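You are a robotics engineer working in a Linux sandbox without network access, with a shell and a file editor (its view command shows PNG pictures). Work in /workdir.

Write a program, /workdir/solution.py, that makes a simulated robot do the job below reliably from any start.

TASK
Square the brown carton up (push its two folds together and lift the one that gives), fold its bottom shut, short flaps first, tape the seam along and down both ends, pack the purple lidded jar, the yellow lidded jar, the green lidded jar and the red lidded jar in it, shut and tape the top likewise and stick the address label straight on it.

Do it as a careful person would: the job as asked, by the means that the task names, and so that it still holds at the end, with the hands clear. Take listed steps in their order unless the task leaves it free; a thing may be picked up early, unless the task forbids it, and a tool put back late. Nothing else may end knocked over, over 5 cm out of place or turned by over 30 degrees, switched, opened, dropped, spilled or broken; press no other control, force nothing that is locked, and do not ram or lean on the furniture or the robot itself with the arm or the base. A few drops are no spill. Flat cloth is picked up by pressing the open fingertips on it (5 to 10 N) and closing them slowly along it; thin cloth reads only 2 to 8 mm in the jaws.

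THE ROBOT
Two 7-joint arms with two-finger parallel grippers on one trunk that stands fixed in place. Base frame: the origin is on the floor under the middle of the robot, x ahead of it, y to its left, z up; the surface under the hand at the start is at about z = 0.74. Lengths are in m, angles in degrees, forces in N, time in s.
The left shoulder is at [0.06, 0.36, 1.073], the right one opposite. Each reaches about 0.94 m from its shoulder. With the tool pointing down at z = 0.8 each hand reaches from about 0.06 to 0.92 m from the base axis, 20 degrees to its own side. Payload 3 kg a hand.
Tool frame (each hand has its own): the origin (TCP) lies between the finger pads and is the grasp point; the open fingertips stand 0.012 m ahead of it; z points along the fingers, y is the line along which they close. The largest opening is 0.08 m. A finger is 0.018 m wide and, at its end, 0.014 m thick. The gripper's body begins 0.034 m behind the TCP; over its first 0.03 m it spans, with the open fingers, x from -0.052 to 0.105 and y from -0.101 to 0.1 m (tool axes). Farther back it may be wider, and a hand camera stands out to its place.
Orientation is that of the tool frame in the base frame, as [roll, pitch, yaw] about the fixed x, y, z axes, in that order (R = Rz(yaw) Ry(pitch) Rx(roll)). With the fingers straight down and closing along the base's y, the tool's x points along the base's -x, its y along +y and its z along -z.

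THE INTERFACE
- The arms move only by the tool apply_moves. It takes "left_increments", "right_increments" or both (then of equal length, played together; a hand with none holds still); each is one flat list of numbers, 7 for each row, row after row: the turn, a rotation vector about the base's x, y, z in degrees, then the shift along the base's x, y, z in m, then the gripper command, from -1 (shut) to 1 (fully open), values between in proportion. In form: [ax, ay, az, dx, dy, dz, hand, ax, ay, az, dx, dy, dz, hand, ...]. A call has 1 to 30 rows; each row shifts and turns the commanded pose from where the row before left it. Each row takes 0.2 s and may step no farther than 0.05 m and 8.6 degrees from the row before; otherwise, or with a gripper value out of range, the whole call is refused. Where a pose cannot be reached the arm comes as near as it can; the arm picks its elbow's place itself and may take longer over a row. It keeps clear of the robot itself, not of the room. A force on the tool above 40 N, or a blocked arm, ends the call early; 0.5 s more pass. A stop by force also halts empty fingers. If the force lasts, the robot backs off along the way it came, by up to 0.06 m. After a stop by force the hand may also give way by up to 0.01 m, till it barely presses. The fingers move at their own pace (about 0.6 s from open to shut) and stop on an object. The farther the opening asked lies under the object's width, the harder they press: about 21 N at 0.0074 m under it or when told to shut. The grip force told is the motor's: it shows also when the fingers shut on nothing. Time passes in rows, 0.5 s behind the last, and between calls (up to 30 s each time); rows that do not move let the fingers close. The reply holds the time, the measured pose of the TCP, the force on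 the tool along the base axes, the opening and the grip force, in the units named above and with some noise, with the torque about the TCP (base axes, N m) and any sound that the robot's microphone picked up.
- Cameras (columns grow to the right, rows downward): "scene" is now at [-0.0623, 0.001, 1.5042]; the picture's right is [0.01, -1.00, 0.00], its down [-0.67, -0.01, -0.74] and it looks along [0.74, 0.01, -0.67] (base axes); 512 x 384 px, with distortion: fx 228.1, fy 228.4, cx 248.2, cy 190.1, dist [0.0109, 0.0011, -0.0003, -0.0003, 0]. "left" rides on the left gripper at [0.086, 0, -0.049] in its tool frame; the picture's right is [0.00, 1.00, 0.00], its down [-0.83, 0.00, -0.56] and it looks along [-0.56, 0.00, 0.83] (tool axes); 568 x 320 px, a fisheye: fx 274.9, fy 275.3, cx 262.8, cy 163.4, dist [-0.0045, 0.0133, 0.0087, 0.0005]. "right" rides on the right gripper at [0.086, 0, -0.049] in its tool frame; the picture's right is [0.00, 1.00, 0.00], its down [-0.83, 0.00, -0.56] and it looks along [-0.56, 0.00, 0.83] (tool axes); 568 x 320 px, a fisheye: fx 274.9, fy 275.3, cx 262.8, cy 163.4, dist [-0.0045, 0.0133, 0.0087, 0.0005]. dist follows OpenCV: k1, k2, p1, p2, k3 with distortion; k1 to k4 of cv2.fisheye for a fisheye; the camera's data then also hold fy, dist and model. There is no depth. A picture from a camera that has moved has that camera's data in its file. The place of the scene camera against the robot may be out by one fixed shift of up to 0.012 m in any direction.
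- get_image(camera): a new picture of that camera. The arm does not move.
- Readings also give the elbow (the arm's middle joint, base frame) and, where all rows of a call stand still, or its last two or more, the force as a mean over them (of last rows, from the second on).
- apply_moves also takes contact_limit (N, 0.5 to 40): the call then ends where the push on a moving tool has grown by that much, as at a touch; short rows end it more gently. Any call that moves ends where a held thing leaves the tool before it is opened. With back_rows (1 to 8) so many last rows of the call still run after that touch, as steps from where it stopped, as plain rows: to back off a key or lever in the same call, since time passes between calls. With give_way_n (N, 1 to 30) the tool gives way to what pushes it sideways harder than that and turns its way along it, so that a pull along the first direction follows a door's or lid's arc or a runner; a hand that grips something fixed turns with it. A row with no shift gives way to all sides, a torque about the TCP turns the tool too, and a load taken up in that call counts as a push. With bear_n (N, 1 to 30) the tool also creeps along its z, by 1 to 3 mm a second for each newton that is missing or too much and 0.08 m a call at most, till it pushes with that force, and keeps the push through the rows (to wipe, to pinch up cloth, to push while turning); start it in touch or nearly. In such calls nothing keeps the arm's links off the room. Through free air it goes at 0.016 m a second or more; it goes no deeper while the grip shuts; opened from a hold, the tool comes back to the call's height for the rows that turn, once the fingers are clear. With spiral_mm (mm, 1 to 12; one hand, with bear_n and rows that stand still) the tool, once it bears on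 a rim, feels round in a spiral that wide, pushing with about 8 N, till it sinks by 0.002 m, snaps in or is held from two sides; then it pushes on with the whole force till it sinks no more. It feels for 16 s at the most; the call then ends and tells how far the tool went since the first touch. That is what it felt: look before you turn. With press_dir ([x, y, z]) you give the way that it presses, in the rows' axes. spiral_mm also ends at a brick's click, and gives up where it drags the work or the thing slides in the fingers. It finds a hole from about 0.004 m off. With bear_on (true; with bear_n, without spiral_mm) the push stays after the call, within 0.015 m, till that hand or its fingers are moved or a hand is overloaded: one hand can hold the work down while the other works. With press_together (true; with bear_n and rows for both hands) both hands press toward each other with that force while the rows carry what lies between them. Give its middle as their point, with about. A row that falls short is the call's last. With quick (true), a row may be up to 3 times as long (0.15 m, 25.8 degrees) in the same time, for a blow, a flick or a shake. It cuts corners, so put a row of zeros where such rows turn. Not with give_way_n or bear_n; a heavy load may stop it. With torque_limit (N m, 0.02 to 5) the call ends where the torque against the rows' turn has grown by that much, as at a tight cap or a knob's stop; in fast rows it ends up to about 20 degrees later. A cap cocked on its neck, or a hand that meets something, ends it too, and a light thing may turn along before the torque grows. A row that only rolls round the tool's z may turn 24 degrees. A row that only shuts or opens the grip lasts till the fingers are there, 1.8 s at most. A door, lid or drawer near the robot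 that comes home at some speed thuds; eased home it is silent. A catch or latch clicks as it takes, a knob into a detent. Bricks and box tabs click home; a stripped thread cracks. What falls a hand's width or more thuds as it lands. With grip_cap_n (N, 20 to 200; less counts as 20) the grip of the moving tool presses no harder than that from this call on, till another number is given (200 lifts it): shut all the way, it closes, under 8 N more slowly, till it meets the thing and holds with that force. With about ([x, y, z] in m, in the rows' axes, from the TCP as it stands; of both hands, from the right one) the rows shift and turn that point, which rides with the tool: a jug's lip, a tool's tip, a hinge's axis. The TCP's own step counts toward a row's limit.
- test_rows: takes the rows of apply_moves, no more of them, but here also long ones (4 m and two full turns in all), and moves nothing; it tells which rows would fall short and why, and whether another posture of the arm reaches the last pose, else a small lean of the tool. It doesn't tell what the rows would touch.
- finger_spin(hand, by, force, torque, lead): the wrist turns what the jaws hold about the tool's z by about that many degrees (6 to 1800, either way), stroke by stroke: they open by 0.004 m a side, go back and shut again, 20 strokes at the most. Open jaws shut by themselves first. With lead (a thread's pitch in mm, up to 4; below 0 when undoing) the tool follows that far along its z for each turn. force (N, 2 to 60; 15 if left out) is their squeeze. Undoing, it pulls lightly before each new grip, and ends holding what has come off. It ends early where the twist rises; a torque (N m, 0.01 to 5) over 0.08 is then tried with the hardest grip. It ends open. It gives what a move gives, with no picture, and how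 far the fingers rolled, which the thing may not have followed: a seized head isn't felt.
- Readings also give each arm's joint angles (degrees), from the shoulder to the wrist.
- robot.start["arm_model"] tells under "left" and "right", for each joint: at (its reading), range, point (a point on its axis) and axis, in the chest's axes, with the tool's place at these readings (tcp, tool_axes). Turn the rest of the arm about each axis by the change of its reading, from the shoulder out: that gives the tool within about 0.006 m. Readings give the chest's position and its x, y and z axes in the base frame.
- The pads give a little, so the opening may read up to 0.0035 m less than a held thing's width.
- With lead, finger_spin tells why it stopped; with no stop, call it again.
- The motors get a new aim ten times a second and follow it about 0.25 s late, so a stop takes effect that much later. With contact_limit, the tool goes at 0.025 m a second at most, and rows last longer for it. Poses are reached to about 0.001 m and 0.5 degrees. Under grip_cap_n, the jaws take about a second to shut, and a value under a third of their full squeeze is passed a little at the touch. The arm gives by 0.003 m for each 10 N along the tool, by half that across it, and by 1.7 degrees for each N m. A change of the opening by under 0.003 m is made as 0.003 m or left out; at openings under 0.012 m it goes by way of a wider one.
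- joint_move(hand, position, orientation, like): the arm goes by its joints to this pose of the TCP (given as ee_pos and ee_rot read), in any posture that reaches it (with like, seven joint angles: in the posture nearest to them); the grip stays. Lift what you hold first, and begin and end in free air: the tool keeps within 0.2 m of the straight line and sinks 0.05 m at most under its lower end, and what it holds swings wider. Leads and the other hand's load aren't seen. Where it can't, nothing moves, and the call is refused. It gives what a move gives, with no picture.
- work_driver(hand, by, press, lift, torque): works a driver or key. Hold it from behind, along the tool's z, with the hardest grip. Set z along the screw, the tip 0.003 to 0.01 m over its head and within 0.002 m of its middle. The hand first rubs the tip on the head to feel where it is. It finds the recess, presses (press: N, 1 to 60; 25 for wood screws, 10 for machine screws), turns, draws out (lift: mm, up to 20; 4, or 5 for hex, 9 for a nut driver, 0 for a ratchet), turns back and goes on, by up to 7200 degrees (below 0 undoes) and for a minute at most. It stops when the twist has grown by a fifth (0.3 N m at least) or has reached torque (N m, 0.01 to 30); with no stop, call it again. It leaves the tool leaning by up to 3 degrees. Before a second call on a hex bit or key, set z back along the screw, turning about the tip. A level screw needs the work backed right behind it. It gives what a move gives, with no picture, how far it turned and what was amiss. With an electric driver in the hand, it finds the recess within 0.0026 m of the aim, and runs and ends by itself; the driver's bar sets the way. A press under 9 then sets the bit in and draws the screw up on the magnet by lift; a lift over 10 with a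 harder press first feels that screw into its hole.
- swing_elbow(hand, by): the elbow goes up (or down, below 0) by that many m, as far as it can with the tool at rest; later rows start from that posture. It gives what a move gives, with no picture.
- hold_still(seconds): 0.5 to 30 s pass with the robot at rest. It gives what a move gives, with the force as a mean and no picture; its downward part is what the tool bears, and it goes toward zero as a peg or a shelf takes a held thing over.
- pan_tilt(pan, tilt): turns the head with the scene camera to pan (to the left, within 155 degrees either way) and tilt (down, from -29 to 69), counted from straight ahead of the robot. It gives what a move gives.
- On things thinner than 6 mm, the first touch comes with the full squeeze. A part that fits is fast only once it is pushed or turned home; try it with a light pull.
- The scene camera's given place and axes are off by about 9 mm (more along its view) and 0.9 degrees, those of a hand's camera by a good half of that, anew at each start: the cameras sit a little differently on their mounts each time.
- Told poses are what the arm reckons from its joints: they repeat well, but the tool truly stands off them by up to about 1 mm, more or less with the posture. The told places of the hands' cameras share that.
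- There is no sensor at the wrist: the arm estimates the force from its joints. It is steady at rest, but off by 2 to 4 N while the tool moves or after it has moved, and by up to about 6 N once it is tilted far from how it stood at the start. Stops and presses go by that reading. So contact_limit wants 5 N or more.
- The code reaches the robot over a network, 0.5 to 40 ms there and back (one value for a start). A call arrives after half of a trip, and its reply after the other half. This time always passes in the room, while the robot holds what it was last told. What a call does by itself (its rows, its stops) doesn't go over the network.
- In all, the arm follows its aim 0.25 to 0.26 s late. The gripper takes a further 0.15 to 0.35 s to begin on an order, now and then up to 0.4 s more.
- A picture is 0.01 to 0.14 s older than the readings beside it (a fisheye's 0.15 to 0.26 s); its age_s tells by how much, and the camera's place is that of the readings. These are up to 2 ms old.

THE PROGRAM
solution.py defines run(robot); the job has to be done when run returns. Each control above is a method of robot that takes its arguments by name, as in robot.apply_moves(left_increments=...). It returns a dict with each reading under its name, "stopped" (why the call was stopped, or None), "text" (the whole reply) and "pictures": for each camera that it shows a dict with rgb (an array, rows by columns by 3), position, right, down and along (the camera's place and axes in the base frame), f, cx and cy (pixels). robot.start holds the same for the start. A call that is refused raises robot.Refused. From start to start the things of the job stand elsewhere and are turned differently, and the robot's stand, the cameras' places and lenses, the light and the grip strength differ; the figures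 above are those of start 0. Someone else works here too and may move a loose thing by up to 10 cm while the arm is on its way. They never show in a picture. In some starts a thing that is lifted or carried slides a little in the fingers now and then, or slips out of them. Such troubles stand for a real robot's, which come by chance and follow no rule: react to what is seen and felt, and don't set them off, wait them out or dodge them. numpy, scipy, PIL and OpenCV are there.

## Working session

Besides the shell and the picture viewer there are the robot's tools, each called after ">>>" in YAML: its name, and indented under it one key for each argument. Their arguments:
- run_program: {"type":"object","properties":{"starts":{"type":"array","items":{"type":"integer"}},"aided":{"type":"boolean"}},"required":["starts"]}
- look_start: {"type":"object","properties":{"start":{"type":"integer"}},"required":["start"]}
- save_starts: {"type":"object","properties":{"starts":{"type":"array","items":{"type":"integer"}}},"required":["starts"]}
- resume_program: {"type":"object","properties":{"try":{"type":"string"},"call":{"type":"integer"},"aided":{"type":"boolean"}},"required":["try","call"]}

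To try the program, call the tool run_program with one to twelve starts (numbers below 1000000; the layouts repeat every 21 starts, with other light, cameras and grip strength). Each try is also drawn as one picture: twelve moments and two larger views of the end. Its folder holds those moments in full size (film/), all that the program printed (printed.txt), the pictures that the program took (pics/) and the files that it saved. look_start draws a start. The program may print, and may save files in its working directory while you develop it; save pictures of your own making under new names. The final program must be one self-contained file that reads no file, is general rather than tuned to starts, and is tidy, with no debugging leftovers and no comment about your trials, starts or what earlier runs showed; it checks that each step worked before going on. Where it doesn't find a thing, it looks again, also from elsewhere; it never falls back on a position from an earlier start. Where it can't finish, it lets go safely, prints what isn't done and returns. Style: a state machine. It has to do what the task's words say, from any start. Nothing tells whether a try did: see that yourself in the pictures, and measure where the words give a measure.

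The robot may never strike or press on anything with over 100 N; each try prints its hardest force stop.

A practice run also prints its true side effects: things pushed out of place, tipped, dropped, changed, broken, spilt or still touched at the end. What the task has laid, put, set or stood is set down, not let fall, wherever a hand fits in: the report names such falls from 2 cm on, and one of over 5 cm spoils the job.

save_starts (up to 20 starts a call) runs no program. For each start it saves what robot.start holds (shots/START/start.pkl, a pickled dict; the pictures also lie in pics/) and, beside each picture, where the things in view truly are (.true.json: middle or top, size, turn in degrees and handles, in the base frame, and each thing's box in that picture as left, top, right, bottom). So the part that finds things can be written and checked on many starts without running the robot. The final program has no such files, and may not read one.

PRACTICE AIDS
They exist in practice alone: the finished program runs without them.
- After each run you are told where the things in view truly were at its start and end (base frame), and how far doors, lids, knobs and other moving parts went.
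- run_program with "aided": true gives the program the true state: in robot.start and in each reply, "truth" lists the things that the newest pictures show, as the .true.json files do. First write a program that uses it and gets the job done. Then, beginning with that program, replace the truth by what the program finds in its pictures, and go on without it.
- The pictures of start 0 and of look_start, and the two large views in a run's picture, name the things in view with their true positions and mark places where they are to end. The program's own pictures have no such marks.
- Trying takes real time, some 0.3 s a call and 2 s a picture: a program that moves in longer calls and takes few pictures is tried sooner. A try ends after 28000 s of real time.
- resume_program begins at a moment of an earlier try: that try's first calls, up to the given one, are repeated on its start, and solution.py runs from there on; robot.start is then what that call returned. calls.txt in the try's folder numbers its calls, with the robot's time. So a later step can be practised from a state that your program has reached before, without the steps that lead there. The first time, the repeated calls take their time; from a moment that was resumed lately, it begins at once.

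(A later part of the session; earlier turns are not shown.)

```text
truly, at the start (base frame, m): brown carton middle [0.74, -0.002, 0.742], turned -104.0 degrees; purple lidded jar middle [0.757, 0.291, 0.782], turned -97.0 degrees; brown carton inside top [0.696, 0.009, 0.813], turned -104.0 degrees; yellow lidded jar middle [0.759, 0.201, 0.782], turned -79.0 degrees; green lidded jar middle [0.843, 0.293, 0.782], turned -84.0 degrees; red lidded jar middle [0.844, 0.203, 0.782], turned -101.0 degrees; address label middle [0.843, -0.29, 0.815], turned -88.0 degrees; brown carton back bottom flap middle [0.623, -0.117, 0.751], turned to 0.0 degrees (shut 90.0, open 0.0); brown carton back wall middle [0.707, -0.138, 0.751], turned to 178.0 degrees (shut 90.0, open 0.0); brown carton front bottom flap middle [0.656, 0.019, 0.742], turned to 0.0 degrees (shut 90.0, open 0.0); brown carton left bottom flap middle [0.665, 0.042, 0.748], turned to 0.0 degrees (shut 90.0, open 0.0); parcel board middle [0.801, 0.247, 0.745], turned -89.0 degrees; brown carton left wall middle [0.745, 0.023, 0.748], turned to 2.0 degrees (shut 90.0, open 0.0); brown carton back top flap middle [0.791, -0.158, 0.751], turned to 0.0 degrees (shut 90.0, open 0.0); brown carton front top flap middle [0.823, -0.022, 0.742], turned to 0.0 degrees (shut 90.0, open 0.0); brown carton left top flap middle [0.826, 0.003, 0.748], turned to 0.0 degrees (shut 90.0, open 0.0)
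truly, at the end (base frame, m): brown carton middle [0.659, -0.147, 0.861], turned 0.0 degrees; purple lidded jar middle [0.757, 0.291, 0.782], turned -97.0 degrees; brown carton inside top [0.659, -0.075, 0.906], turned 0.0 degrees; yellow lidded jar middle [0.759, 0.201, 0.782], turned -79.0 degrees; green lidded jar middle [0.843, 0.293, 0.782], turned -84.0 degrees; red lidded jar middle [0.844, 0.203, 0.782], turned -101.0 degrees; address label middle [0.843, -0.29, 0.815], turned -88.0 degrees; brown carton front bottom flap middle [0.659, -0.111, 0.912], turned to 90.2 degrees (shut 90.0, open 0.0); brown carton left bottom flap middle [0.601, -0.076, 0.908], turned to 90.0 degrees (shut 90.0, open 0.0); brown carton left wall middle [0.565, -0.075, 0.861], turned to 87.5 degrees (shut 90.0, open 0.0); brown carton back bottom flap middle [0.665, -0.039, 0.912], turned to 90.3 degrees (shut 90.0, open 0.0); brown carton right bottom flap middle [0.723, -0.073, 0.908], turned to 90.0 degrees (shut 90.0, open 0.0); brown carton front top flap middle [0.659, -0.146, 0.775], turned to 0.9 degrees (shut 90.0, open 0.0); brown carton left top flap middle [0.565, -0.075, 0.779], turned to 0.0 degrees (shut 90.0, open 0.0); red tape gun middle [0.75, -0.394, 0.788], turned 1.0 degrees; brown carton right wall middle [0.759, -0.074, 0.861], turned to 87.5 degrees (shut 90.0, open 0.0)
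truly, parts that move: brown carton back bottom flap turns from 90 (shut) to 0 (open) degrees: 0 at the start, -89 to 90.3 on the way, 90.3 at the end; brown carton back wall turns from 90 (shut) to 0 (open) degrees: 178 at the start, 47.2 to 178 on the way, 92.5 at the end; brown carton front bottom flap turns from 90 (shut) to 0 (open) degrees: 0 at the start, -90.2 to 90.3 on the way, 90.2 at the end; brown carton left bottom flap turns from 90 (shut) to 0 (open) degrees: 0 at the start, 0 to 103.9 on the way, 90 at the end; brown carton left wall turns from 90 (shut) to 0 (open) degrees: 2 at the start, 2 to 89.4 on the way, 87.5 at the end; brown carton back top flap turns from 90 (shut) to 0 (open) degrees: 0 at the start, -1.8 to 2.5 on the way, 1.8 at the end; brown carton front top flap turns from 90 (shut) to 0 (open) degrees: 0 at the start, 0 to 6.8 on the way, 0.9 at the end; brown carton left top flap turns from 90 (shut) to 0 (open) degrees: 0 at the start, 0 to 0 on the way, 0 at the end
Setback in return_gun: the tape gun is not to be seen
Setback in take_gun: the tape gun is not to be seen
Setback in take_gun: the tape gun is not to be seen
Setback in take_gun: the tape gun is not to be seen
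Setback in take_gun: the tape gun is not to be seen
Setback in take_gun: the tape gun is not to be seen
Not done: shutting and taping the bottom; packing the purple jar; packing the yellow jar; packing the green jar; packing the red jar; shutting and taping the top; putting the tape gun back; sticking the label on straight

start 18: the program ran to its end; ended at 1362 s after 777 calls; force stops 0; side effects: none; picture: runs/067_start18/film.png
truly, at the start (base frame, m): brown carton middle [0.729, 0.015, 0.742], turned -96.0 degrees; purple lidded jar middle [0.762, 0.29, 0.782], turned -98.0 degrees; brown carton inside top [0.685, 0.02, 0.813], turned -96.0 degrees; yellow lidded jar middle [0.762, 0.2, 0.782], turned -80.0 degrees; green lidded jar middle [0.848, 0.29, 0.782], turned -85.0 degrees; red lidded jar middle [0.848, 0.2, 0.782], turned -102.0 degrees; address label middle [0.841, -0.3, 0.815], turned -84.0 degrees; brown carton back bottom flap middle [0.63, -0.115, 0.751], turned to 0.0 degrees (shut 90.0, open 0.0); brown carton back wall middle [0.716, -0.124, 0.751], turned to 178.0 degrees (shut 90.0, open 0.0); brown carton back top flap middle [0.801, -0.132, 0.751], turned to 0.0 degrees (shut 90.0, open 0.0); brown carton front bottom flap middle [0.644, 0.024, 0.742], turned to 0.0 degrees (shut 90.0, open 0.0); brown carton left bottom flap middle [0.65, 0.049, 0.748], turned to 0.0 degrees (shut 90.0, open 0.0); brown carton left wall middle [0.732, 0.04, 0.748], turned to 2.0 degrees (shut 90.0, open 0.0); brown carton front top flap middle [0.815, 0.007, 0.742], turned to 0.0 degrees (shut 90.0, open 0.0); label feeder middle [0.867, -0.297, 0.777], turned -84.0 degrees; brown carton left top flap middle [0.814, 0.032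, 0.748], turned to 0.0 degrees (shut 90.0, open 0.0)
truly, at the end (base frame, m): brown carton middle [0.59, -0.15, 0.861], turned 0.0 degrees; purple lidded jar middle [0.762, 0.29, 0.782], turned -98.0 degrees; brown carton inside top [0.589, -0.078, 0.906], turned 0.0 degrees; yellow lidded jar middle [0.762, 0.2, 0.782], turned -80.0 degrees; green lidded jar middle [0.848, 0.29, 0.782], turned -85.0 degrees; red lidded jar middle [0.848, 0.2, 0.782], turned -102.0 degrees; address label middle [0.841, -0.3, 0.815], turned -84.0 degrees; brown carton right bottom flap middle [0.654, -0.077, 0.908], turned to 90.0 degrees (shut 90.0, open 0.0); brown carton back bottom flap middle [0.595, -0.042, 0.912], turned to 90.3 degrees (shut 90.0, open 0.0); brown carton back wall middle [0.595, -0.007, 0.861], turned to 92.6 degrees (shut 90.0, open 0.0); brown carton right wall middle [0.689, -0.078, 0.861], turned to 87.4 degrees (shut 90.0, open 0.0); parcel board middle [0.805, 0.245, 0.745], turned -90.0 degrees; brown carton front bottom flap middle [0.59, -0.114, 0.912], turned to 90.3 degrees (shut 90.0, open 0.0); brown carton left bottom flap middle [0.531, -0.08, 0.908], turned to 90.0 degrees (shut 90.0, open 0.0); brown carton back top flap middle [0.595, -0.007, 0.775], turned to -0.0 degrees (shut 90.0, open 0.0); brown carton right top flap middle [0.688, -0.078, 0.779], turned to 1.5 degrees (shut 90.0, open 0.0)
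truly, parts that move: brown carton back bottom flap turns from 90 (shut) to 0 (open) degrees: 0 at the start, -89.5 to 90.6 on the way, 90.3 at the end; brown carton back wall turns from 90 (shut) to 0 (open) degrees: 178 at the start, 46.8 to 178 on the way, 92.6 at the end; brown carton back top flap turns from 90 (shut) to 0 (open) degrees: 0 at the start, -2.4 to 2.3 on the way, -0 at the end; brown carton front bottom flap turns from 90 (shut) to 0 (open) degrees: 0 at the start, -89.4 to 90.3 on the way, 90.3 at the end; brown carton left bottom flap turns from 90 (shut) to 0 (open) degrees: 0 at the start, 0 to 104.8 on the way, 90 at the end; brown carton left wall turns from 90 (shut) to 0 (open) degrees: 2 at the start, 2 to 89.5 on the way, 87.4 at the end; brown carton front top flap turns from 90 (shut) to 0 (open) degrees: 0 at the start, -2.2 to 6 on the way, 1.4 at the end; brown carton left top flap turns from 90 (shut) to 0 (open) degrees: 0 at the start, 0 to 0 on the way, 0 at the end
Setback in tape_far_end: the right hand fell short of its aim
Setback in tape_far_end: the right hand fell short of its aim
Setback in tape_far_end: the right hand fell short of its aim
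Setback in tape_far_end: stopped in row 9 (right hand): the held thing left the tool; the commanded pose is now the measured one
```

```bash
cd /workdir && wc -l src/*.py && ls runs | tail -30
```

```text
Run 057: long replays on start 0 can diverge (random slips). Label pinch at pitch 42 w/ raise 20mm OK (use swing like=(-50,57,58,108,-135,25,10)).
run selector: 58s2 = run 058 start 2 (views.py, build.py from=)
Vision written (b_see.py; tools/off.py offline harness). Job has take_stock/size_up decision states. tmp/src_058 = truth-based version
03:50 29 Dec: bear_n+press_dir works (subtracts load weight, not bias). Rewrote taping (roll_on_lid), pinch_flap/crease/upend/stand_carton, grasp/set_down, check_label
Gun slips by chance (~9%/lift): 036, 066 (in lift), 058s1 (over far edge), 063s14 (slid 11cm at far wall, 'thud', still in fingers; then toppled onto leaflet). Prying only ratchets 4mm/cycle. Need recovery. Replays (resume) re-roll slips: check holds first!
  274 src/a_base.py
  468 src/b_see.py
  721 src/c_job.py
  268 src/dev.py
 1731 total
059_start4
059_start5
060_start10
060_start11
060_start12
060_start13
060_start6
060_start7
060_start8
060_start9
061_start9
062_start14
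062_start15
062_start30
063_start14
063_start15
063_start30
064_start14
065_start14
066_start14
067_start1
067_start11
067_start14
067_start15
067_start16
067_start17
067_start18
067_start3
067_start8
067_start9
```

```bash
cd /workdir && cat src/a_base.py
```

```text
"""Erects a flat carton, tapes its bottom, packs four jars, tapes its top and labels it."""
import collections
import contextlib
import functools
import itertools
import math

import cv2
import numpy as np
from scipy.optimize import least_squares
from scipy.spatial.transform import Rotation

# ---------------------------------------------------------------- geometry

X, Y, Z = np.eye(3)
HANDS = ("left", "right")
SIDE = {"left": 1, "right": -1}
OPEN, SHUT = 1.0, -1.0

TABLE = 0.74            # height of the table top
TIP = 0.012             # the fingertips stand this far ahead of the TCP
FINGER_HALF = 0.009     # half the width of a finger
FINGER_THICK = 0.014
WRIST = 0.207           # from the TCP to the wrist
UPRIGHT_REACH = 0.788   # from the shoulder, with the fingers straight down
SHOULDER = {h: np.array([0.06, SIDE[h] * 0.36, 1.073]) for h in HANDS}


def vec(*values):
    return np.array(values, float)


def unit(v):
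    return np.asarray(v, float) / np.linalg.norm(v)


def sind(angle):
    return math.sin(math.radians(angle))


def cosd(angle):
    return math.cos(math.radians(angle))


def rot(axis, angle):
    return Rotation.from_rotvec(unit(axis) * math.radians(angle)).as_matrix()


def heading(angle):
    return vec(cosd(angle), sind(angle), 0)


def level(point, z):
    return vec(point[0], point[1], z)


def frame(z, x):
    """Tool orientation with the fingers along z and the camera toward x."""
    z = unit(z)
    x = unit(x - z * np.dot(x, z))
    return np.column_stack([x, np.cross(z, x), z])


def leaning(outward, lean):
    """Fingers down, with the hand leaning to the side that its camera is on."""
    return frame(-Z * cosd(lean) - outward * sind(lean), outward)


def between(a, b, share):
    return (1 - share) * np.asarray(a, float) + share * np.asarray(b, float)


def of(hand, value):
    """A hand's value out of a pair for left and right, or the one value that both share."""
    return value if np.isscalar(value) else value[HANDS.index(hand)]


def opening(gap):
    """The gripper command for a gap between the fingers."""
    return gap / 0.04 - 1


DOWN = frame(-Z, -X)


class Setback(Exception):
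    """A step did not have its effect."""


# ---------------------------------------------------------------- arms


class Arms:
    """Moves the hands through waypoints (position, orientation, grip); None keeps a value."""

    def __init__(self, robot):
        self.robot = robot
        self.reading = dict(robot.start)
        self.aim = {h: self.pose(h) for h in HANDS}
        self.grip = {h: float(np.clip(opening(self.gap(h)), SHUT, OPEN)) for h in HANDS}
        self.sounds = []

    def pose(self, hand):
        turn = Rotation.from_euler("xyz", self.reading[hand + "_ee_rot"], degrees=True)
        return vec(*self.reading[hand + "_ee_pos"]), turn.as_matrix()

    def force(self, hand):
        return vec(*self.reading[hand + "_wrist_force"])

    def torque(self, hand):
        return vec(*self.reading[hand + "_wrist_torque"])

    def gap(self, hand):
        return self.reading[hand + "_finger_gap"]

    def holds(self, hand, width):
        return self.grip[hand] == SHUT and -min(0.005, width / 2) < self.gap(hand) - width < 0.012

    def call(self, control, **arguments):
        try:
            reply = getattr(self.robot, control)(**arguments)
        except self.robot.Refused as refusal:
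            raise Setback(str(refusal)) from refusal
        self.reading.update(reply)
        self.sounds += [line for line in reply["text"].splitlines() if line.startswith("heard")]
        return reply

    def heard(self, sound):
        return any(sound in line for line in self.sounds)

    def wait(self, seconds):
        self.call("hold_still", seconds=seconds)

    def go(self, left=None, right=None, step=0.04, turn=7.0, **options):
        """Returns True if the hands got through, False if a contact stopped them."""
        paths = {h: [w] if isinstance(w, tuple) else w for h, w in zip(HANDS, (left, right)) if w}
        rows, ends = self._rows(paths, step, turn)
        count = len(next(iter(rows.values())))
        for first in range(0, count, 30):
            part = {h + "_increments": np.ravel(rows[h][first:first + 30]).tolist() for h in rows}
            reply = self.call("apply_moves", **part, **options)
            short = [h for h in rows for line in reply["text"].splitlines()
                     if line.startswith(h) and "reach" in line]
            for h in rows:
                self.grip[h] = rows[h][min(first + 30, count) - 1][6]
            if reply["stopped"] or short:
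                for h in rows:
                    self.aim[h] = self.pose(h)
                if reply["stopped"] and "contact_limit" in options:
                    return False
                raise Setback(reply["stopped"] or f"the {short[0]} hand fell short of its aim")
        for h in rows:
            self.aim[h] = ends[h][:2]
        return True

    def _rows(self, paths, step, turn):
        rows = {h: [] for h in paths}
        now = {h: (*self.aim[h], self.grip[h]) for h in paths}
        for i in range(max(map(len, paths.values()))):
            legs, count = {}, 1
            for h, path in paths.items():
                given = (path[i] if i < len(path) else ()) + (None,) * 3
                goal = tuple(old if new is None else new for old, new in zip(now[h], given))
                shift = goal[0] - now[h][0]
                spin = Rotation.from_matrix(goal[1] @ now[h][1].T).as_rotvec(degrees=True)
                count = max(count, math.ceil(np.linalg.norm(shift) / step - 1e-6),
                            math.ceil(np.linalg.norm(spin) / turn - 1e-6))
                legs[h], now[h] = (spin, shift), goal
            for h, (spin, shift) in legs.items():
                rows[h] += [[*(spin / count), *(shift / count), float(now[h][2])]] * count
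        return rows, now

    def move(self, hand, path, **options):
        return self.go(**{hand: path}, **options)

    def both(self, path_of, **options):
        return self.go(**{h: path_of(h) for h in HANDS}, **options)

    def shifted(self, hand, by):
        return (self.aim[hand][0] + by,)

    def bear_down(self, hand, path, force, **options):
        """Follows the path at whatever height keeps up the push."""
        self.move(hand, path, bear_n=force, press_dir=[0, 0, -1], **options)
        position, tool = self.aim[hand]
        self.aim[hand] = (level(position, self.pose(hand)[0][2]), tool)

    def set_grip(self, hand, grip):
        self.move(hand, [(None, None, grip)] * 4)

    def swing(self, hand, position, orientation, like):
        """Goes by the joints, into the posture nearest to `like`."""
        angles = Rotation.from_matrix(orientation).as_euler("xyz", degrees=True)
        reply = self.call("joint_move", hand=hand, position=position.tolist(),
                          orientation=angles.tolist(), like=list(like))
        self.aim[hand] = self.pose(hand) if reply["stopped"] else (position, orientation)
        if reply["stopped"]:
            raise Setback(reply["stopped"])


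# ---------------------------------------------------------------- the things

CARD = 0.0036           # thickness of the board
HALF_LENGTH = 0.0968    # from the carton's middle to a short flap's hinge
HALF_WIDTH = 0.0718     # from the carton's middle to a long flap's hinge
WALL = 0.101
FLAP = 0.07
FLAPS = ("left", "right", "near", "far")
SPLAYED, FOLDED = -40, 25     # flaps that rest beyond these angles count as bent out or in
LONG_FLAP = {"left": "left", "right": "right"}      # the flaps that each hand works
SHORT_FLAP = {"left": "near", "right": "far"}


class Flat:
    """The carton on its side; the middle of its lowest long wall is at `middle`."""

    def __init__(self, middle, yaw, angle=2.0):
        self.middle, self.yaw, self.angle = level(middle, 0), yaw, angle
        self.turn = rot(Z, yaw)

    def at(self, x, y, z):
        """x runs along the tube from the bottom flaps to the top flaps, y toward the left fold."""
        return self.middle + self.turn @ vec(x, y, z)


class Carton:
    """The standing carton: u runs along its seam, away from the robot, and v to the left of it."""

    def __init__(self, middle, yaw, upright, skew=0.0, flaps=None, shut=False):
        self.yaw, self.upright, self.skew, self.shut = yaw, upright, skew, shut
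        self.lid = level(middle, TABLE + WALL + CARD + (0 if upright else 0.0687))
        self.u, self.v = heading(yaw), heading(yaw + 90)
        self.flaps = flaps or dict.fromkeys(FLAPS, 0.0)

    def at(self, u, v, z):
        """A point measured from the middle of the shut upper face."""
        return self.lid + u * self.u + v * self.v + z * Z

    def contains(self, point):
        return abs((point - self.lid) @ self.u) < HALF_LENGTH and abs((point - self.lid) @ self.v) < HALF_WIDTH

    def hinge(self, flap):
        """The middle of an upper flap's hinge, and the way outward from its wall."""
        outward = {"left": self.v, "right": -self.v, "far": self.u, "near": -self.u}[flap]
        if flap in ("left", "right"):
            return self.lid + HALF_WIDTH * outward - CARD / 2 * Z, outward
        return self.lid + HALF_LENGTH * outward - 1.5 * CARD * Z, outward

    def on_flap(self, flap, angle, radius, face, lean, clear=0.0):
        """Fingertip on the outer (+1) or inner (-1) face of a flap; angles count inward from upright."""
        hinge, outward = self.hinge(flap)
        along = cosd(angle) * Z - sind(angle) * outward
        normal = cosd(angle) * outward + sind(angle) * Z
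        tool = leaning(outward, lean)
        return hinge + radius * along + face * (0.011 + clear) * normal - 0.003 * tool[:, 2], tool

    def at_rim(self, flap, angle, lap, lean):
        """The finger's side against the free edge of a splayed flap, its tip `lap` below that edge."""
        hinge, outward = self.hinge(flap)
        tool = leaning(outward, lean)
        rim = hinge + FLAP * (cosd(angle) * Z - sind(angle) * outward)
        return rim + (FINGER_HALF + 0.0015) * tool[:, 0] + (lap - TIP) * tool[:, 2], tool


GUN_HOLD = vec(-0.048, -0.017, -0.003)      # points of the tape gun, from its middle, as it lies
GUN_ROLL = vec(0.035, 0.011, 0.0)
GUN_ROLLER = vec(0.141, -0.050, 0.0)
ROLLER_RADIUS = 0.0125
HANDLE = 0.022          # the width of the gun's handle
GUN_WEIGHT = 3.7
LID_RADIUS, JAR_HEIGHT = 0.025, 0.064
BOARD_TOP, FEEDER_TOP = TABLE + 0.01, TABLE + 0.075
JARS = ("purple", "yellow", "green", "red")
LABEL_LENGTH, LABEL_WIDTH = 0.114, 0.076
```

```bash
cd /workdir && sed -n 1,370p src/c_job.py
```

```text
# ---------------------------------------------------------------- the job

# Where the carton stands, bottom up and upright, to have both ends of its seam in reach of the tape gun:
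# its middle's distance from the table's front edge, its y and the seam's heading.
WORK_SPOT = {False: (0.103, -0.064, -6.0), True: (0.09, -0.075, -4.0)}
OVERHEAD = 1.05         # the TCP clears all things at this height
SQUARE = 72.0           # walls that rest at this angle are pushed square by their flaps
GUN_DROOP = 16.0        # the gun sags in the fingers by this angle when it is lifted

ROLLER_PUSH = 7.5
AT_WALL = HALF_LENGTH + CARD / 2 + ROLLER_RADIUS    # where the roller touches an end wall
JAR_PINCH = 0.013       # the fingers take this much of a lid, so that the hand stays above the carton's rim
JAR_PLACES = dict(zip(JARS, ((-0.04, -0.031), (-0.04, 0.031), (0.033, -0.031), (0.033, 0.031))))

LABEL_PINCH = 0.014
LABEL_PLACE = (-0.004, -0.028)

SURVEY = ((0.52, 0.3, 1.03, 0), (0.62, 0.24, 0.93, 70), (0.56, 0.33, 0.88, 0), (0.62, 0.42, 0.93, -70),
          (0.6, 0.2, 1.03, -20))

LABEL_POSTURE = (-50, 57, 58, 108, -135, 25, 10)
PINCH_POSTURE = (65, 54, -7, 116, -118, 80, 84)
CLASP_POSTURE = {"left": (10, 52, 12, 86, 61, 62, -130), "right": (-11, 33, 21, 121, 90, 43, -148)}
PLAIN_POSTURE = {"left": (-20, 15, 0, 110, 0, 55, -20), "right": (10, 15, 0, 110, 0, 55, 10)}

Load = collections.namedtuple("Load", "name hand width origin")


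class Job:
    """The state machine: each state is a method that does one step and names the next state."""

    def __init__(self, robot):
        self.arms = Arms(robot)
        self.eyes = Eyes(self.arms)
        self.state, self.visits = "survey", collections.Counter()
        self.edge = self.flat = self.carton = None
        self.gun_home = self.load = self.jar_foot = None
        self.jut = self.hanging = 0.0
        self.gun_astray = self.taped = self.labelled = False
        self.packed = []

    def work(self):
        while self.state != "done":
            try:
                self.state = self.step()
            except Setback as trouble:
                print(f"Setback in {self.state}: {trouble}")
                self.state = "done" if self.state == "give_up" else "recover"

    def step(self):
        stage = (self.state, self.carton is not None and self.carton.upright, len(self.packed))
        self.visits[stage] += 1
        if self.visits[stage] > (25 if self.state == "take_stock" else 6):
            return "give_up"
        return getattr(self, self.state)()

    def recover(self):
        """Goes on with what a hand still holds, or else clears the hands and looks at how things stand."""
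        arms, load = self.arms, self.load
        arms.wait(1)
        if load is None or not arms.holds(load.hand, load.width):
            self.load = None
            self.withdraw()
            return "take_stock" if self.carton else "size_up" if self.edge else "survey"
        with contextlib.suppress(Setback):
            arms.move(load.hand, arms.shifted(load.hand, 0.12 * Z), step=0.015)
        if load.name in JARS:
            arms.go(left=(vec(0.6, 0.25, 0.98),), step=0.025)
            self.hover("right")
            return "put_jar"
        return "stand_carton" if load.name == "carton" else "return_gun"

    def withdraw(self):
        arms = self.arms
        arms.both(lambda h: [(None, None, min(OPEN, opening(arms.gap(h) + 0.012)))] * 4)
        for hand in HANDS:
            position, tool = arms.aim[hand]
            clear = position - 0.04 * tool[:, 2]
            if position[2] < OVERHEAD - 0.03:
                with contextlib.suppress(Setback):      # a stretched arm rises as far as it can
                    arms.move(hand, [(clear,), (level(clear, OVERHEAD),)], step=0.02)
        for hand in HANDS:
            arms.swing(hand, vec(0.52, SIDE[hand] * 0.3, OVERHEAD), DOWN, PLAIN_POSTURE[hand])

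    def give_up(self):
        upright = self.carton is not None and self.carton.upright
        steps = {"squaring the carton up": self.carton is not None,
                 "shutting and taping the bottom": upright or self.taped,
                 **{f"packing the {colour} jar": colour in self.packed for colour in JARS},
                 "shutting and taping the top": upright and self.taped,
                 "putting the tape gun back": not self.gun_astray,
                 "sticking the label on straight": self.labelled}
        print("Not done: " + "; ".join(step for step, done in steps.items() if not done))
        if self.load:
            hand, (position, tool) = self.load.hand, self.load.origin
            self.arms.move(hand, [(position + 0.15 * Z, tool), (position + 0.02 * Z,)], step=0.02)
            self.set_down(position)
        self.withdraw()
        return "done"

    # ---- holding

    def grasp(self, name, hand, width):
        """Shuts the hand on a thing and lifts it a little, to see that it holds."""
        arms = self.arms
        arms.set_grip(hand, SHUT)
        if not arms.holds(hand, width):
            raise Setback(f"the {name} is not between the fingers")
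        self.load = Load(name, hand, width, arms.aim[hand])
        arms.move(hand, arms.shifted(hand, 0.03 * Z), step=0.01)

    def set_down(self, place):
        """Lowers the load till it is there or stands on something, and lets it go."""
        _, hand, width, _ = self.load
        self.arms.move(hand, (place,), step=0.004, contact_limit=12)
        self.load = None
        self.arms.set_grip(hand, opening(min(0.06, width + 0.026)))

    # ---- looking

    def survey(self):
        """Shows each hand's camera its side of the table from several sides, to learn how it truly sits."""
        arms, views = self.arms, {h: [] for h in HANDS}
        for x, y, z, turn in SURVEY:
            arms.both(lambda h: (vec(x, SIDE[h] * y - 0.03, z), rot(Z, SIDE[h] * turn) @ DOWN, OPEN))
            for view, hand in zip(self.eyes.shoot(*HANDS), HANDS):
                views[hand].append(view)
        if not all(self.eyes.calibrate(hand, views[hand]) for hand in HANDS):
            raise Setback("the pictures of the table do not agree")
        self.edge = self.eyes.table_edge(views["left"] + views["right"])
        self.flat = Flat(vec(self.edge + 0.17, 0.01, 0), 0.0)
        return "size_up"

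    def find(self, name, finder, *viewpoints):
        """Looks from one viewpoint after the other, each the poses of one or both hands, till the thing is seen."""
        arms = self.arms
        for poses in viewpoints:
            arms.go(**{h: [(level(arms.aim[h][0], max(position[2], arms.aim[h][0][2])),), (position, tool, OPEN)]
                       for h, (position, tool) in poses.items()})
            found = finder(self.eyes.shoot(*poses))
            if found is not None:
                return found
        raise Setback(f"the {name} is not to be seen")

    def size_up(self):
        """Looks at the lying carton and names the step that is due."""
        guess = self.flat
        self.flat = flat = self.find(
            "flat carton", lambda views: self.eyes.flat(views, guess),
            *({h: (guess.at(-0.04, SIDE[h] * 0.13 - 0.06, z), leaning(heading(SIDE[h] * turn), 0)) for h in HANDS}
              for z, turn in ((0.97, 110), (1.08, 130))))
        off = np.abs(flat.middle - self.at_edge().middle)
        if flat.angle < 14:
            return "square_up" if off.max() < 0.013 and abs(flat.yaw) < 5 else "draw_near"
        return "pinch_flap" if off[0] < 0.025 and off[1] < 0.06 and abs(flat.yaw) < 12 else "draw_near"

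    def hover(self, *hands):
        """Raises the hands beside the standing carton, their cameras toward it, and finds it."""
        for _ in range(3):
            guess = self.carton
            self.carton = self.find(
                "carton", lambda views: self.eyes.carton(views, guess),
                *({h: (guess.at(-0.03, SIDE[h] * aside, z), leaning(SIDE[h] * guess.v, lean)) for h in hands}
                  for aside, z, lean in ((0.09, 0.14, 5), (0.14, 0.22, 0))))
            if np.linalg.norm(self.carton.lid - guess.lid) < 0.03:
                break
        return self.carton

    def take_stock(self):
        """Looks at the standing carton and names the step that is due."""
        carton = self.hover(*HANDS)
        long, short = ([carton.flaps[flap] for flap in pair.values()] for pair in (LONG_FLAP, SHORT_FLAP))
        if self.gun_astray:
            return "take_gun"
        if self.taped:
            return "fetch_label" if carton.upright else "turn_over"
        if carton.shut:
            return "check_tape"
        if carton.upright and len(self.packed) < len(JARS):
            if max(long + short) > SPLAYED:
                return "splay_long" if max(long) > SPLAYED else "splay_short"
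            self.packed = [colour for colour in JARS if self.eyes.in_carton(self.eyes.latest, colour, carton)]
            if len(self.packed) < len(JARS):
                return "take_jar"
        if min(long) > FOLDED:
            return "hold_shut"
        if min(short) > FOLDED:
            return "fold_long"
        if max(long) > SPLAYED:
            return "splay_long"
        return "raise_short" if min(short) < -FOLDED else "fold_short"

    def expect(self, flaps, angle):
        self.carton.flaps.update(dict.fromkeys(flaps.values(), angle))
        return "take_stock"

    # ---- squaring up

    def at_edge(self, angle=2.0):
        return Flat(vec(self.edge + 0.06, 0, 0), 0.0, angle)

    def on_work_spot(self, upright):
        inset, y, yaw = WORK_SPOT[upright]
        return Carton(vec(self.edge + inset, y, 0), yaw, upright)

    def draw_near(self):
        """Slides the lying carton square to the table's edge, till its bottom flaps overhang it."""
        arms, flat, goal = self.arms, self.flat, self.at_edge(self.flat.angle)
        angle = flat.angle if flat.angle > 45 else 2.0
        spot, top = (-0.01, -0.015 - 0.07 * cosd(angle)), TABLE + 2 * CARD + 0.14 * sind(angle) + TIP
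        arms.go(left=(vec(0.6, 0.25, 0.97),),
                right=[(flat.at(*spot, top + 0.1), flat.turn @ DOWN, OPEN), (flat.at(*spot, top + 0.011),)])
        arms.go(right=(flat.at(*spot, top - 0.006),), step=0.005)
        arms.go(right=(goal.at(*spot, top - 0.006), DOWN), step=0.015, turn=3)
        self.flat = goal
        return "size_up"

    def square_up(self):
        """Pushes the two folds together and lifts the right one, which gives."""
        arms, flat = self.arms, self.flat

        def left_tip(lean, squeeze):
            tool = flat.turn @ rot(X, -lean) @ DOWN
            return flat.at(0, 0.1237 - squeeze, TABLE - 0.0002) - tool @ vec(0, FINGER_THICK, TIP), tool

        def right_tip(angle, squeeze):
            height = TABLE + TIP + 0.0013 + 0.14 * (sind(angle) - 0.035)
            return flat.at(0, -0.109 - 0.14 * cosd(angle) + squeeze, height), flat.turn @ DOWN

        arms.go(left=(flat.at(0, 0.125, 0.8), flat.turn @ DOWN, SHUT),
                right=(flat.at(0, -0.265, 0.8), flat.turn @ DOWN, SHUT))
        for left, right, step in ((0.762, 0.762, 0.02), (0.7545, 0.7545, 0.003), (0.7515, 0.7533, 0.001)):
            arms.go(left=(flat.at(0, 0.12, left),), right=(flat.at(0, -0.26, right),), step=step)
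        squeeze = 0.0
        for _ in range(12):
            arms.go(left=left_tip(0, squeeze), right=right_tip(2, squeeze), step=0.004)
            push = (arms.force("left") - arms.force("right")) @ flat.turn[:, 1] / 2
            if push > 26:
                break
            squeeze += min(0.005, (29 - push) / 4000)
        for angle, lean, share in ((6, 0, 1), (12, 0, 1), (20, 0, 0.8), (30, 12, 0.5), (42, 19, 0.4), (55, 24, 0.35)):
            arms.go(left=left_tip(lean, squeeze * share), right=right_tip(angle, squeeze * share), step=0.005, turn=2)
        arms.wait(3)
        arms.go(right=[right_tip(angle, 0) for angle in (50, 40, 30, 22)], step=0.01)
        arms.go(left=arms.shifted("left", flat.turn @ vec(0, 0.02, 0.01)),
                right=arms.shifted("right", flat.turn @ vec(0, -0.03, 0)))
        flat.angle = 22.0
        return "size_up"

    def pinch_flap(self):
        """Takes the carton by its lowest flap, where that overhangs the table."""
        arms, flat = self.arms, self.flat
        pinch, back = flat.at(-0.1055, -0.015, TABLE + CARD / 2), -flat.turn[:, 0]
        arms.go(left=(vec(0.45, 0.1, 0.95), DOWN, opening(0.016)), right=(flat.at(-0.05, -0.28, 0.95), DOWN))
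        arms.swing("left", pinch + 0.06 * back + 0.03 * Z, flat.turn @ frame(X, Y), PINCH_POSTURE)
        arms.go(left=(pinch + 0.04 * back,))
        arms.go(left=(pinch,), step=0.015)
        arms.set_grip("left", SHUT)
        if not arms.holds("left", CARD):
            raise Setback("the flap is not between the fingers")
        return "crease" if flat.angle < SQUARE else "upend"

    def crease(self):
        """Bends the walls past square and holds them there, so that they stay square."""
        arms, flat = self.arms, self.flat

        def on_wall(angle):
            if angle < 90:
                return (flat.at(-0.02, -0.112 - 0.14 * cosd(angle), 0.754 + max(0.0, 0.14 * sind(angle) - 0.025)),)
            return (flat.at(-0.02, -0.110 - 0.11 * cosd(angle), 0.754 + 0.11 * sind(angle) + (angle - 90) / 20000),)

        arms.go(right=[(flat.at(-0.02, -0.27, 0.92), flat.turn @ DOWN, SHUT), (flat.at(-0.02, -0.26, 0.775),)])
        arms.go(right=[on_wall(angle) for angle in (20, 30, 42, 55, 70, 85, 100, 112, 125, 132)], step=0.015)
        arms.wait(25)
        arms.go(right=[on_wall(angle) for angle in (120, 100, 80, 70)], step=0.03)
        flat.angle = 86.0
        flat.angle = self.find("opened carton", lambda views: self.eyes.flat(views, flat),
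                               *({"right": (flat.at(-0.04, y, z), leaning(heading(-110), 0))}
                                 for y, z in ((-0.16, 1.05), (-0.25, 1.0)))).angle
        return "crease" if flat.angle < SQUARE else "upend"

    def upend(self):
        """Swings the carton up, till it hangs from the flap."""
        arms, flat = self.arms, self.flat
        pinch, tool = arms.aim["left"]
        ahead, across = flat.turn[:, 0], flat.turn[:, 1]
        arms.go(right=(vec(0.55, -0.44, 1.0), DOWN))
        self.grasp("carton", "left", CARD)
        arms.go(left=[(pinch + 0.06 * sind(a) * ahead + (0.04 + 0.226 * sind(a)) * Z, rot(across, a) @ tool)
                      for a in range(0, 91, 15)])
        return "stand_carton"

    def stand_carton(self):
        """Stands the carton, bottom up, on the work spot."""
        carton = self.on_work_spot(upright=False)
        place = carton.at(0.007, -HALF_WIDTH, 0.0572)
        self.arms.go(left=(place + 0.04 * Z, frame(-Z, -carton.u)))
        self.arms.go(left=(place + 0.015 * Z,), step=0.01)
        self.carton = carton
        self.set_down(place)
        return "take_stock"

    # ---- flaps

    def press_flaps(self, flaps, angles, radius, face, lean, grip, step=0.015):
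        """Takes both hands' fingertips along with their flaps; a pair gives left's and right's value."""
        self.arms.both(lambda h: [self.carton.on_flap(flaps[h], of(h, a), radius, face, of(h, lean)) + (grip,)
                                  for a in angles], step=step)

    def over_flaps(self, goal_of, grip):
        """Brings both hands over their goals beside the flaps, well apart on the way, and lowers them."""
        carton = self.carton

        def path(hand):
            position, tool = goal_of(hand)
            above = level(position, carton.lid[2] + 0.11)
            away = level(position - carton.lid, 0)
            wide = above + max(0.0, 0.125 - np.linalg.norm(away)) * unit(away)
            return [(wide, tool, grip), (above,)]

        self.arms.both(path)
        self.arms.both(goal_of, step=0.02)

    def bend_out(self, flaps, lean, last_lean, farthest):
        carton = self.carton
        self.over_flaps(lambda h: carton.on_flap(flaps[h], max(0, carton.flaps[flaps[h]]), 0.055, -1, of(h, lean), 0.005), SHUT)
        for angle, share in ((-20, 0.25), (-45, 0.75), (-70, 1), (-90, 1)):
            self.press_flaps(flaps, (angle + 10, angle), 0.052, -1, between(lean, last_lean, share), SHUT)
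        self.press_flaps(flaps, [between((-90, -90), farthest, 0.5), farthest], 0.052, -1, last_lean, SHUT)
        self.arms.wait(8)
        self.press_flaps(flaps, (-90, -70, -45), 0.052, -1, last_lean, SHUT, step=0.02)

    def splay_long(self):
        """Bends the long flaps outward, out of the way of the short ones and of the hand that packs."""
        upright = self.carton.upright
        self.bend_out(LONG_FLAP, (20, 20), (0, 0), (-118, -118) if upright else (-90, -90))
        return self.expect(LONG_FLAP, -70 if upright else -52)

    def splay_short(self):
        self.bend_out(SHORT_FLAP, (26, 8), (22, 0), (-125, -102))
        return self.expect(SHORT_FLAP, -65)

    def beside(self, flap, lean):
        """Where a finger can come down outside a splayed flap without meeting it."""
        position, tool = self.carton.at_rim(flap, -78, 0.036, lean)
        return position + (0.012 + 0.036 * sind(max(lean, 0))) * self.carton.hinge(flap)[1], tool

    def catch(self, flap, lean, last_lean):
        """The path on which a finger comes from outside against a splayed flap's edge and raises it."""
        return [self.carton.at_rim(flap, angle, lap, between(lean, last_lean, share))
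                for angle, lap, share in ((-78, 0.036, 0), (-66, 0.034, 0), (-55, 0.031, 0.15), (-42, 0.027, 0.4),
                                          (-30, 0.023, 0.7), (-15, 0.018, 1))]

    def raise_short(self):
        lean = (20, -14)
        self.over_flaps(lambda h: self.beside(SHORT_FLAP[h], of(h, lean)), SHUT)
        self.arms.both(lambda h: self.catch(SHORT_FLAP[h], of(h, lean), of(h, (24, 4))), step=0.01)
        self.press_flaps(SHORT_FLAP, (0, 20), 0.052, 1, (27, 7), SHUT, step=0.01)
        self.press_flaps(SHORT_FLAP, (35, 50), 0.052, 1, (34, 10), SHUT, step=0.01)
        self.arms.wait(3)
        self.press_flaps(SHORT_FLAP, (30, 10, -10), 0.055, 1, (28, 6), SHUT)
        return self.expect(SHORT_FLAP, 6)

    def fold_short(self):
        """Open fingers, held square, also push the carton square; the hands lean out to keep the wrists apart."""
        grip = opening(0.06)
        self.over_flaps(lambda h: self.carton.on_flap(SHORT_FLAP[h], min(0, self.carton.flaps[SHORT_FLAP[h]]),
                                                      0.057, 1, of(h, (22, 1)), 0.012), grip)
```

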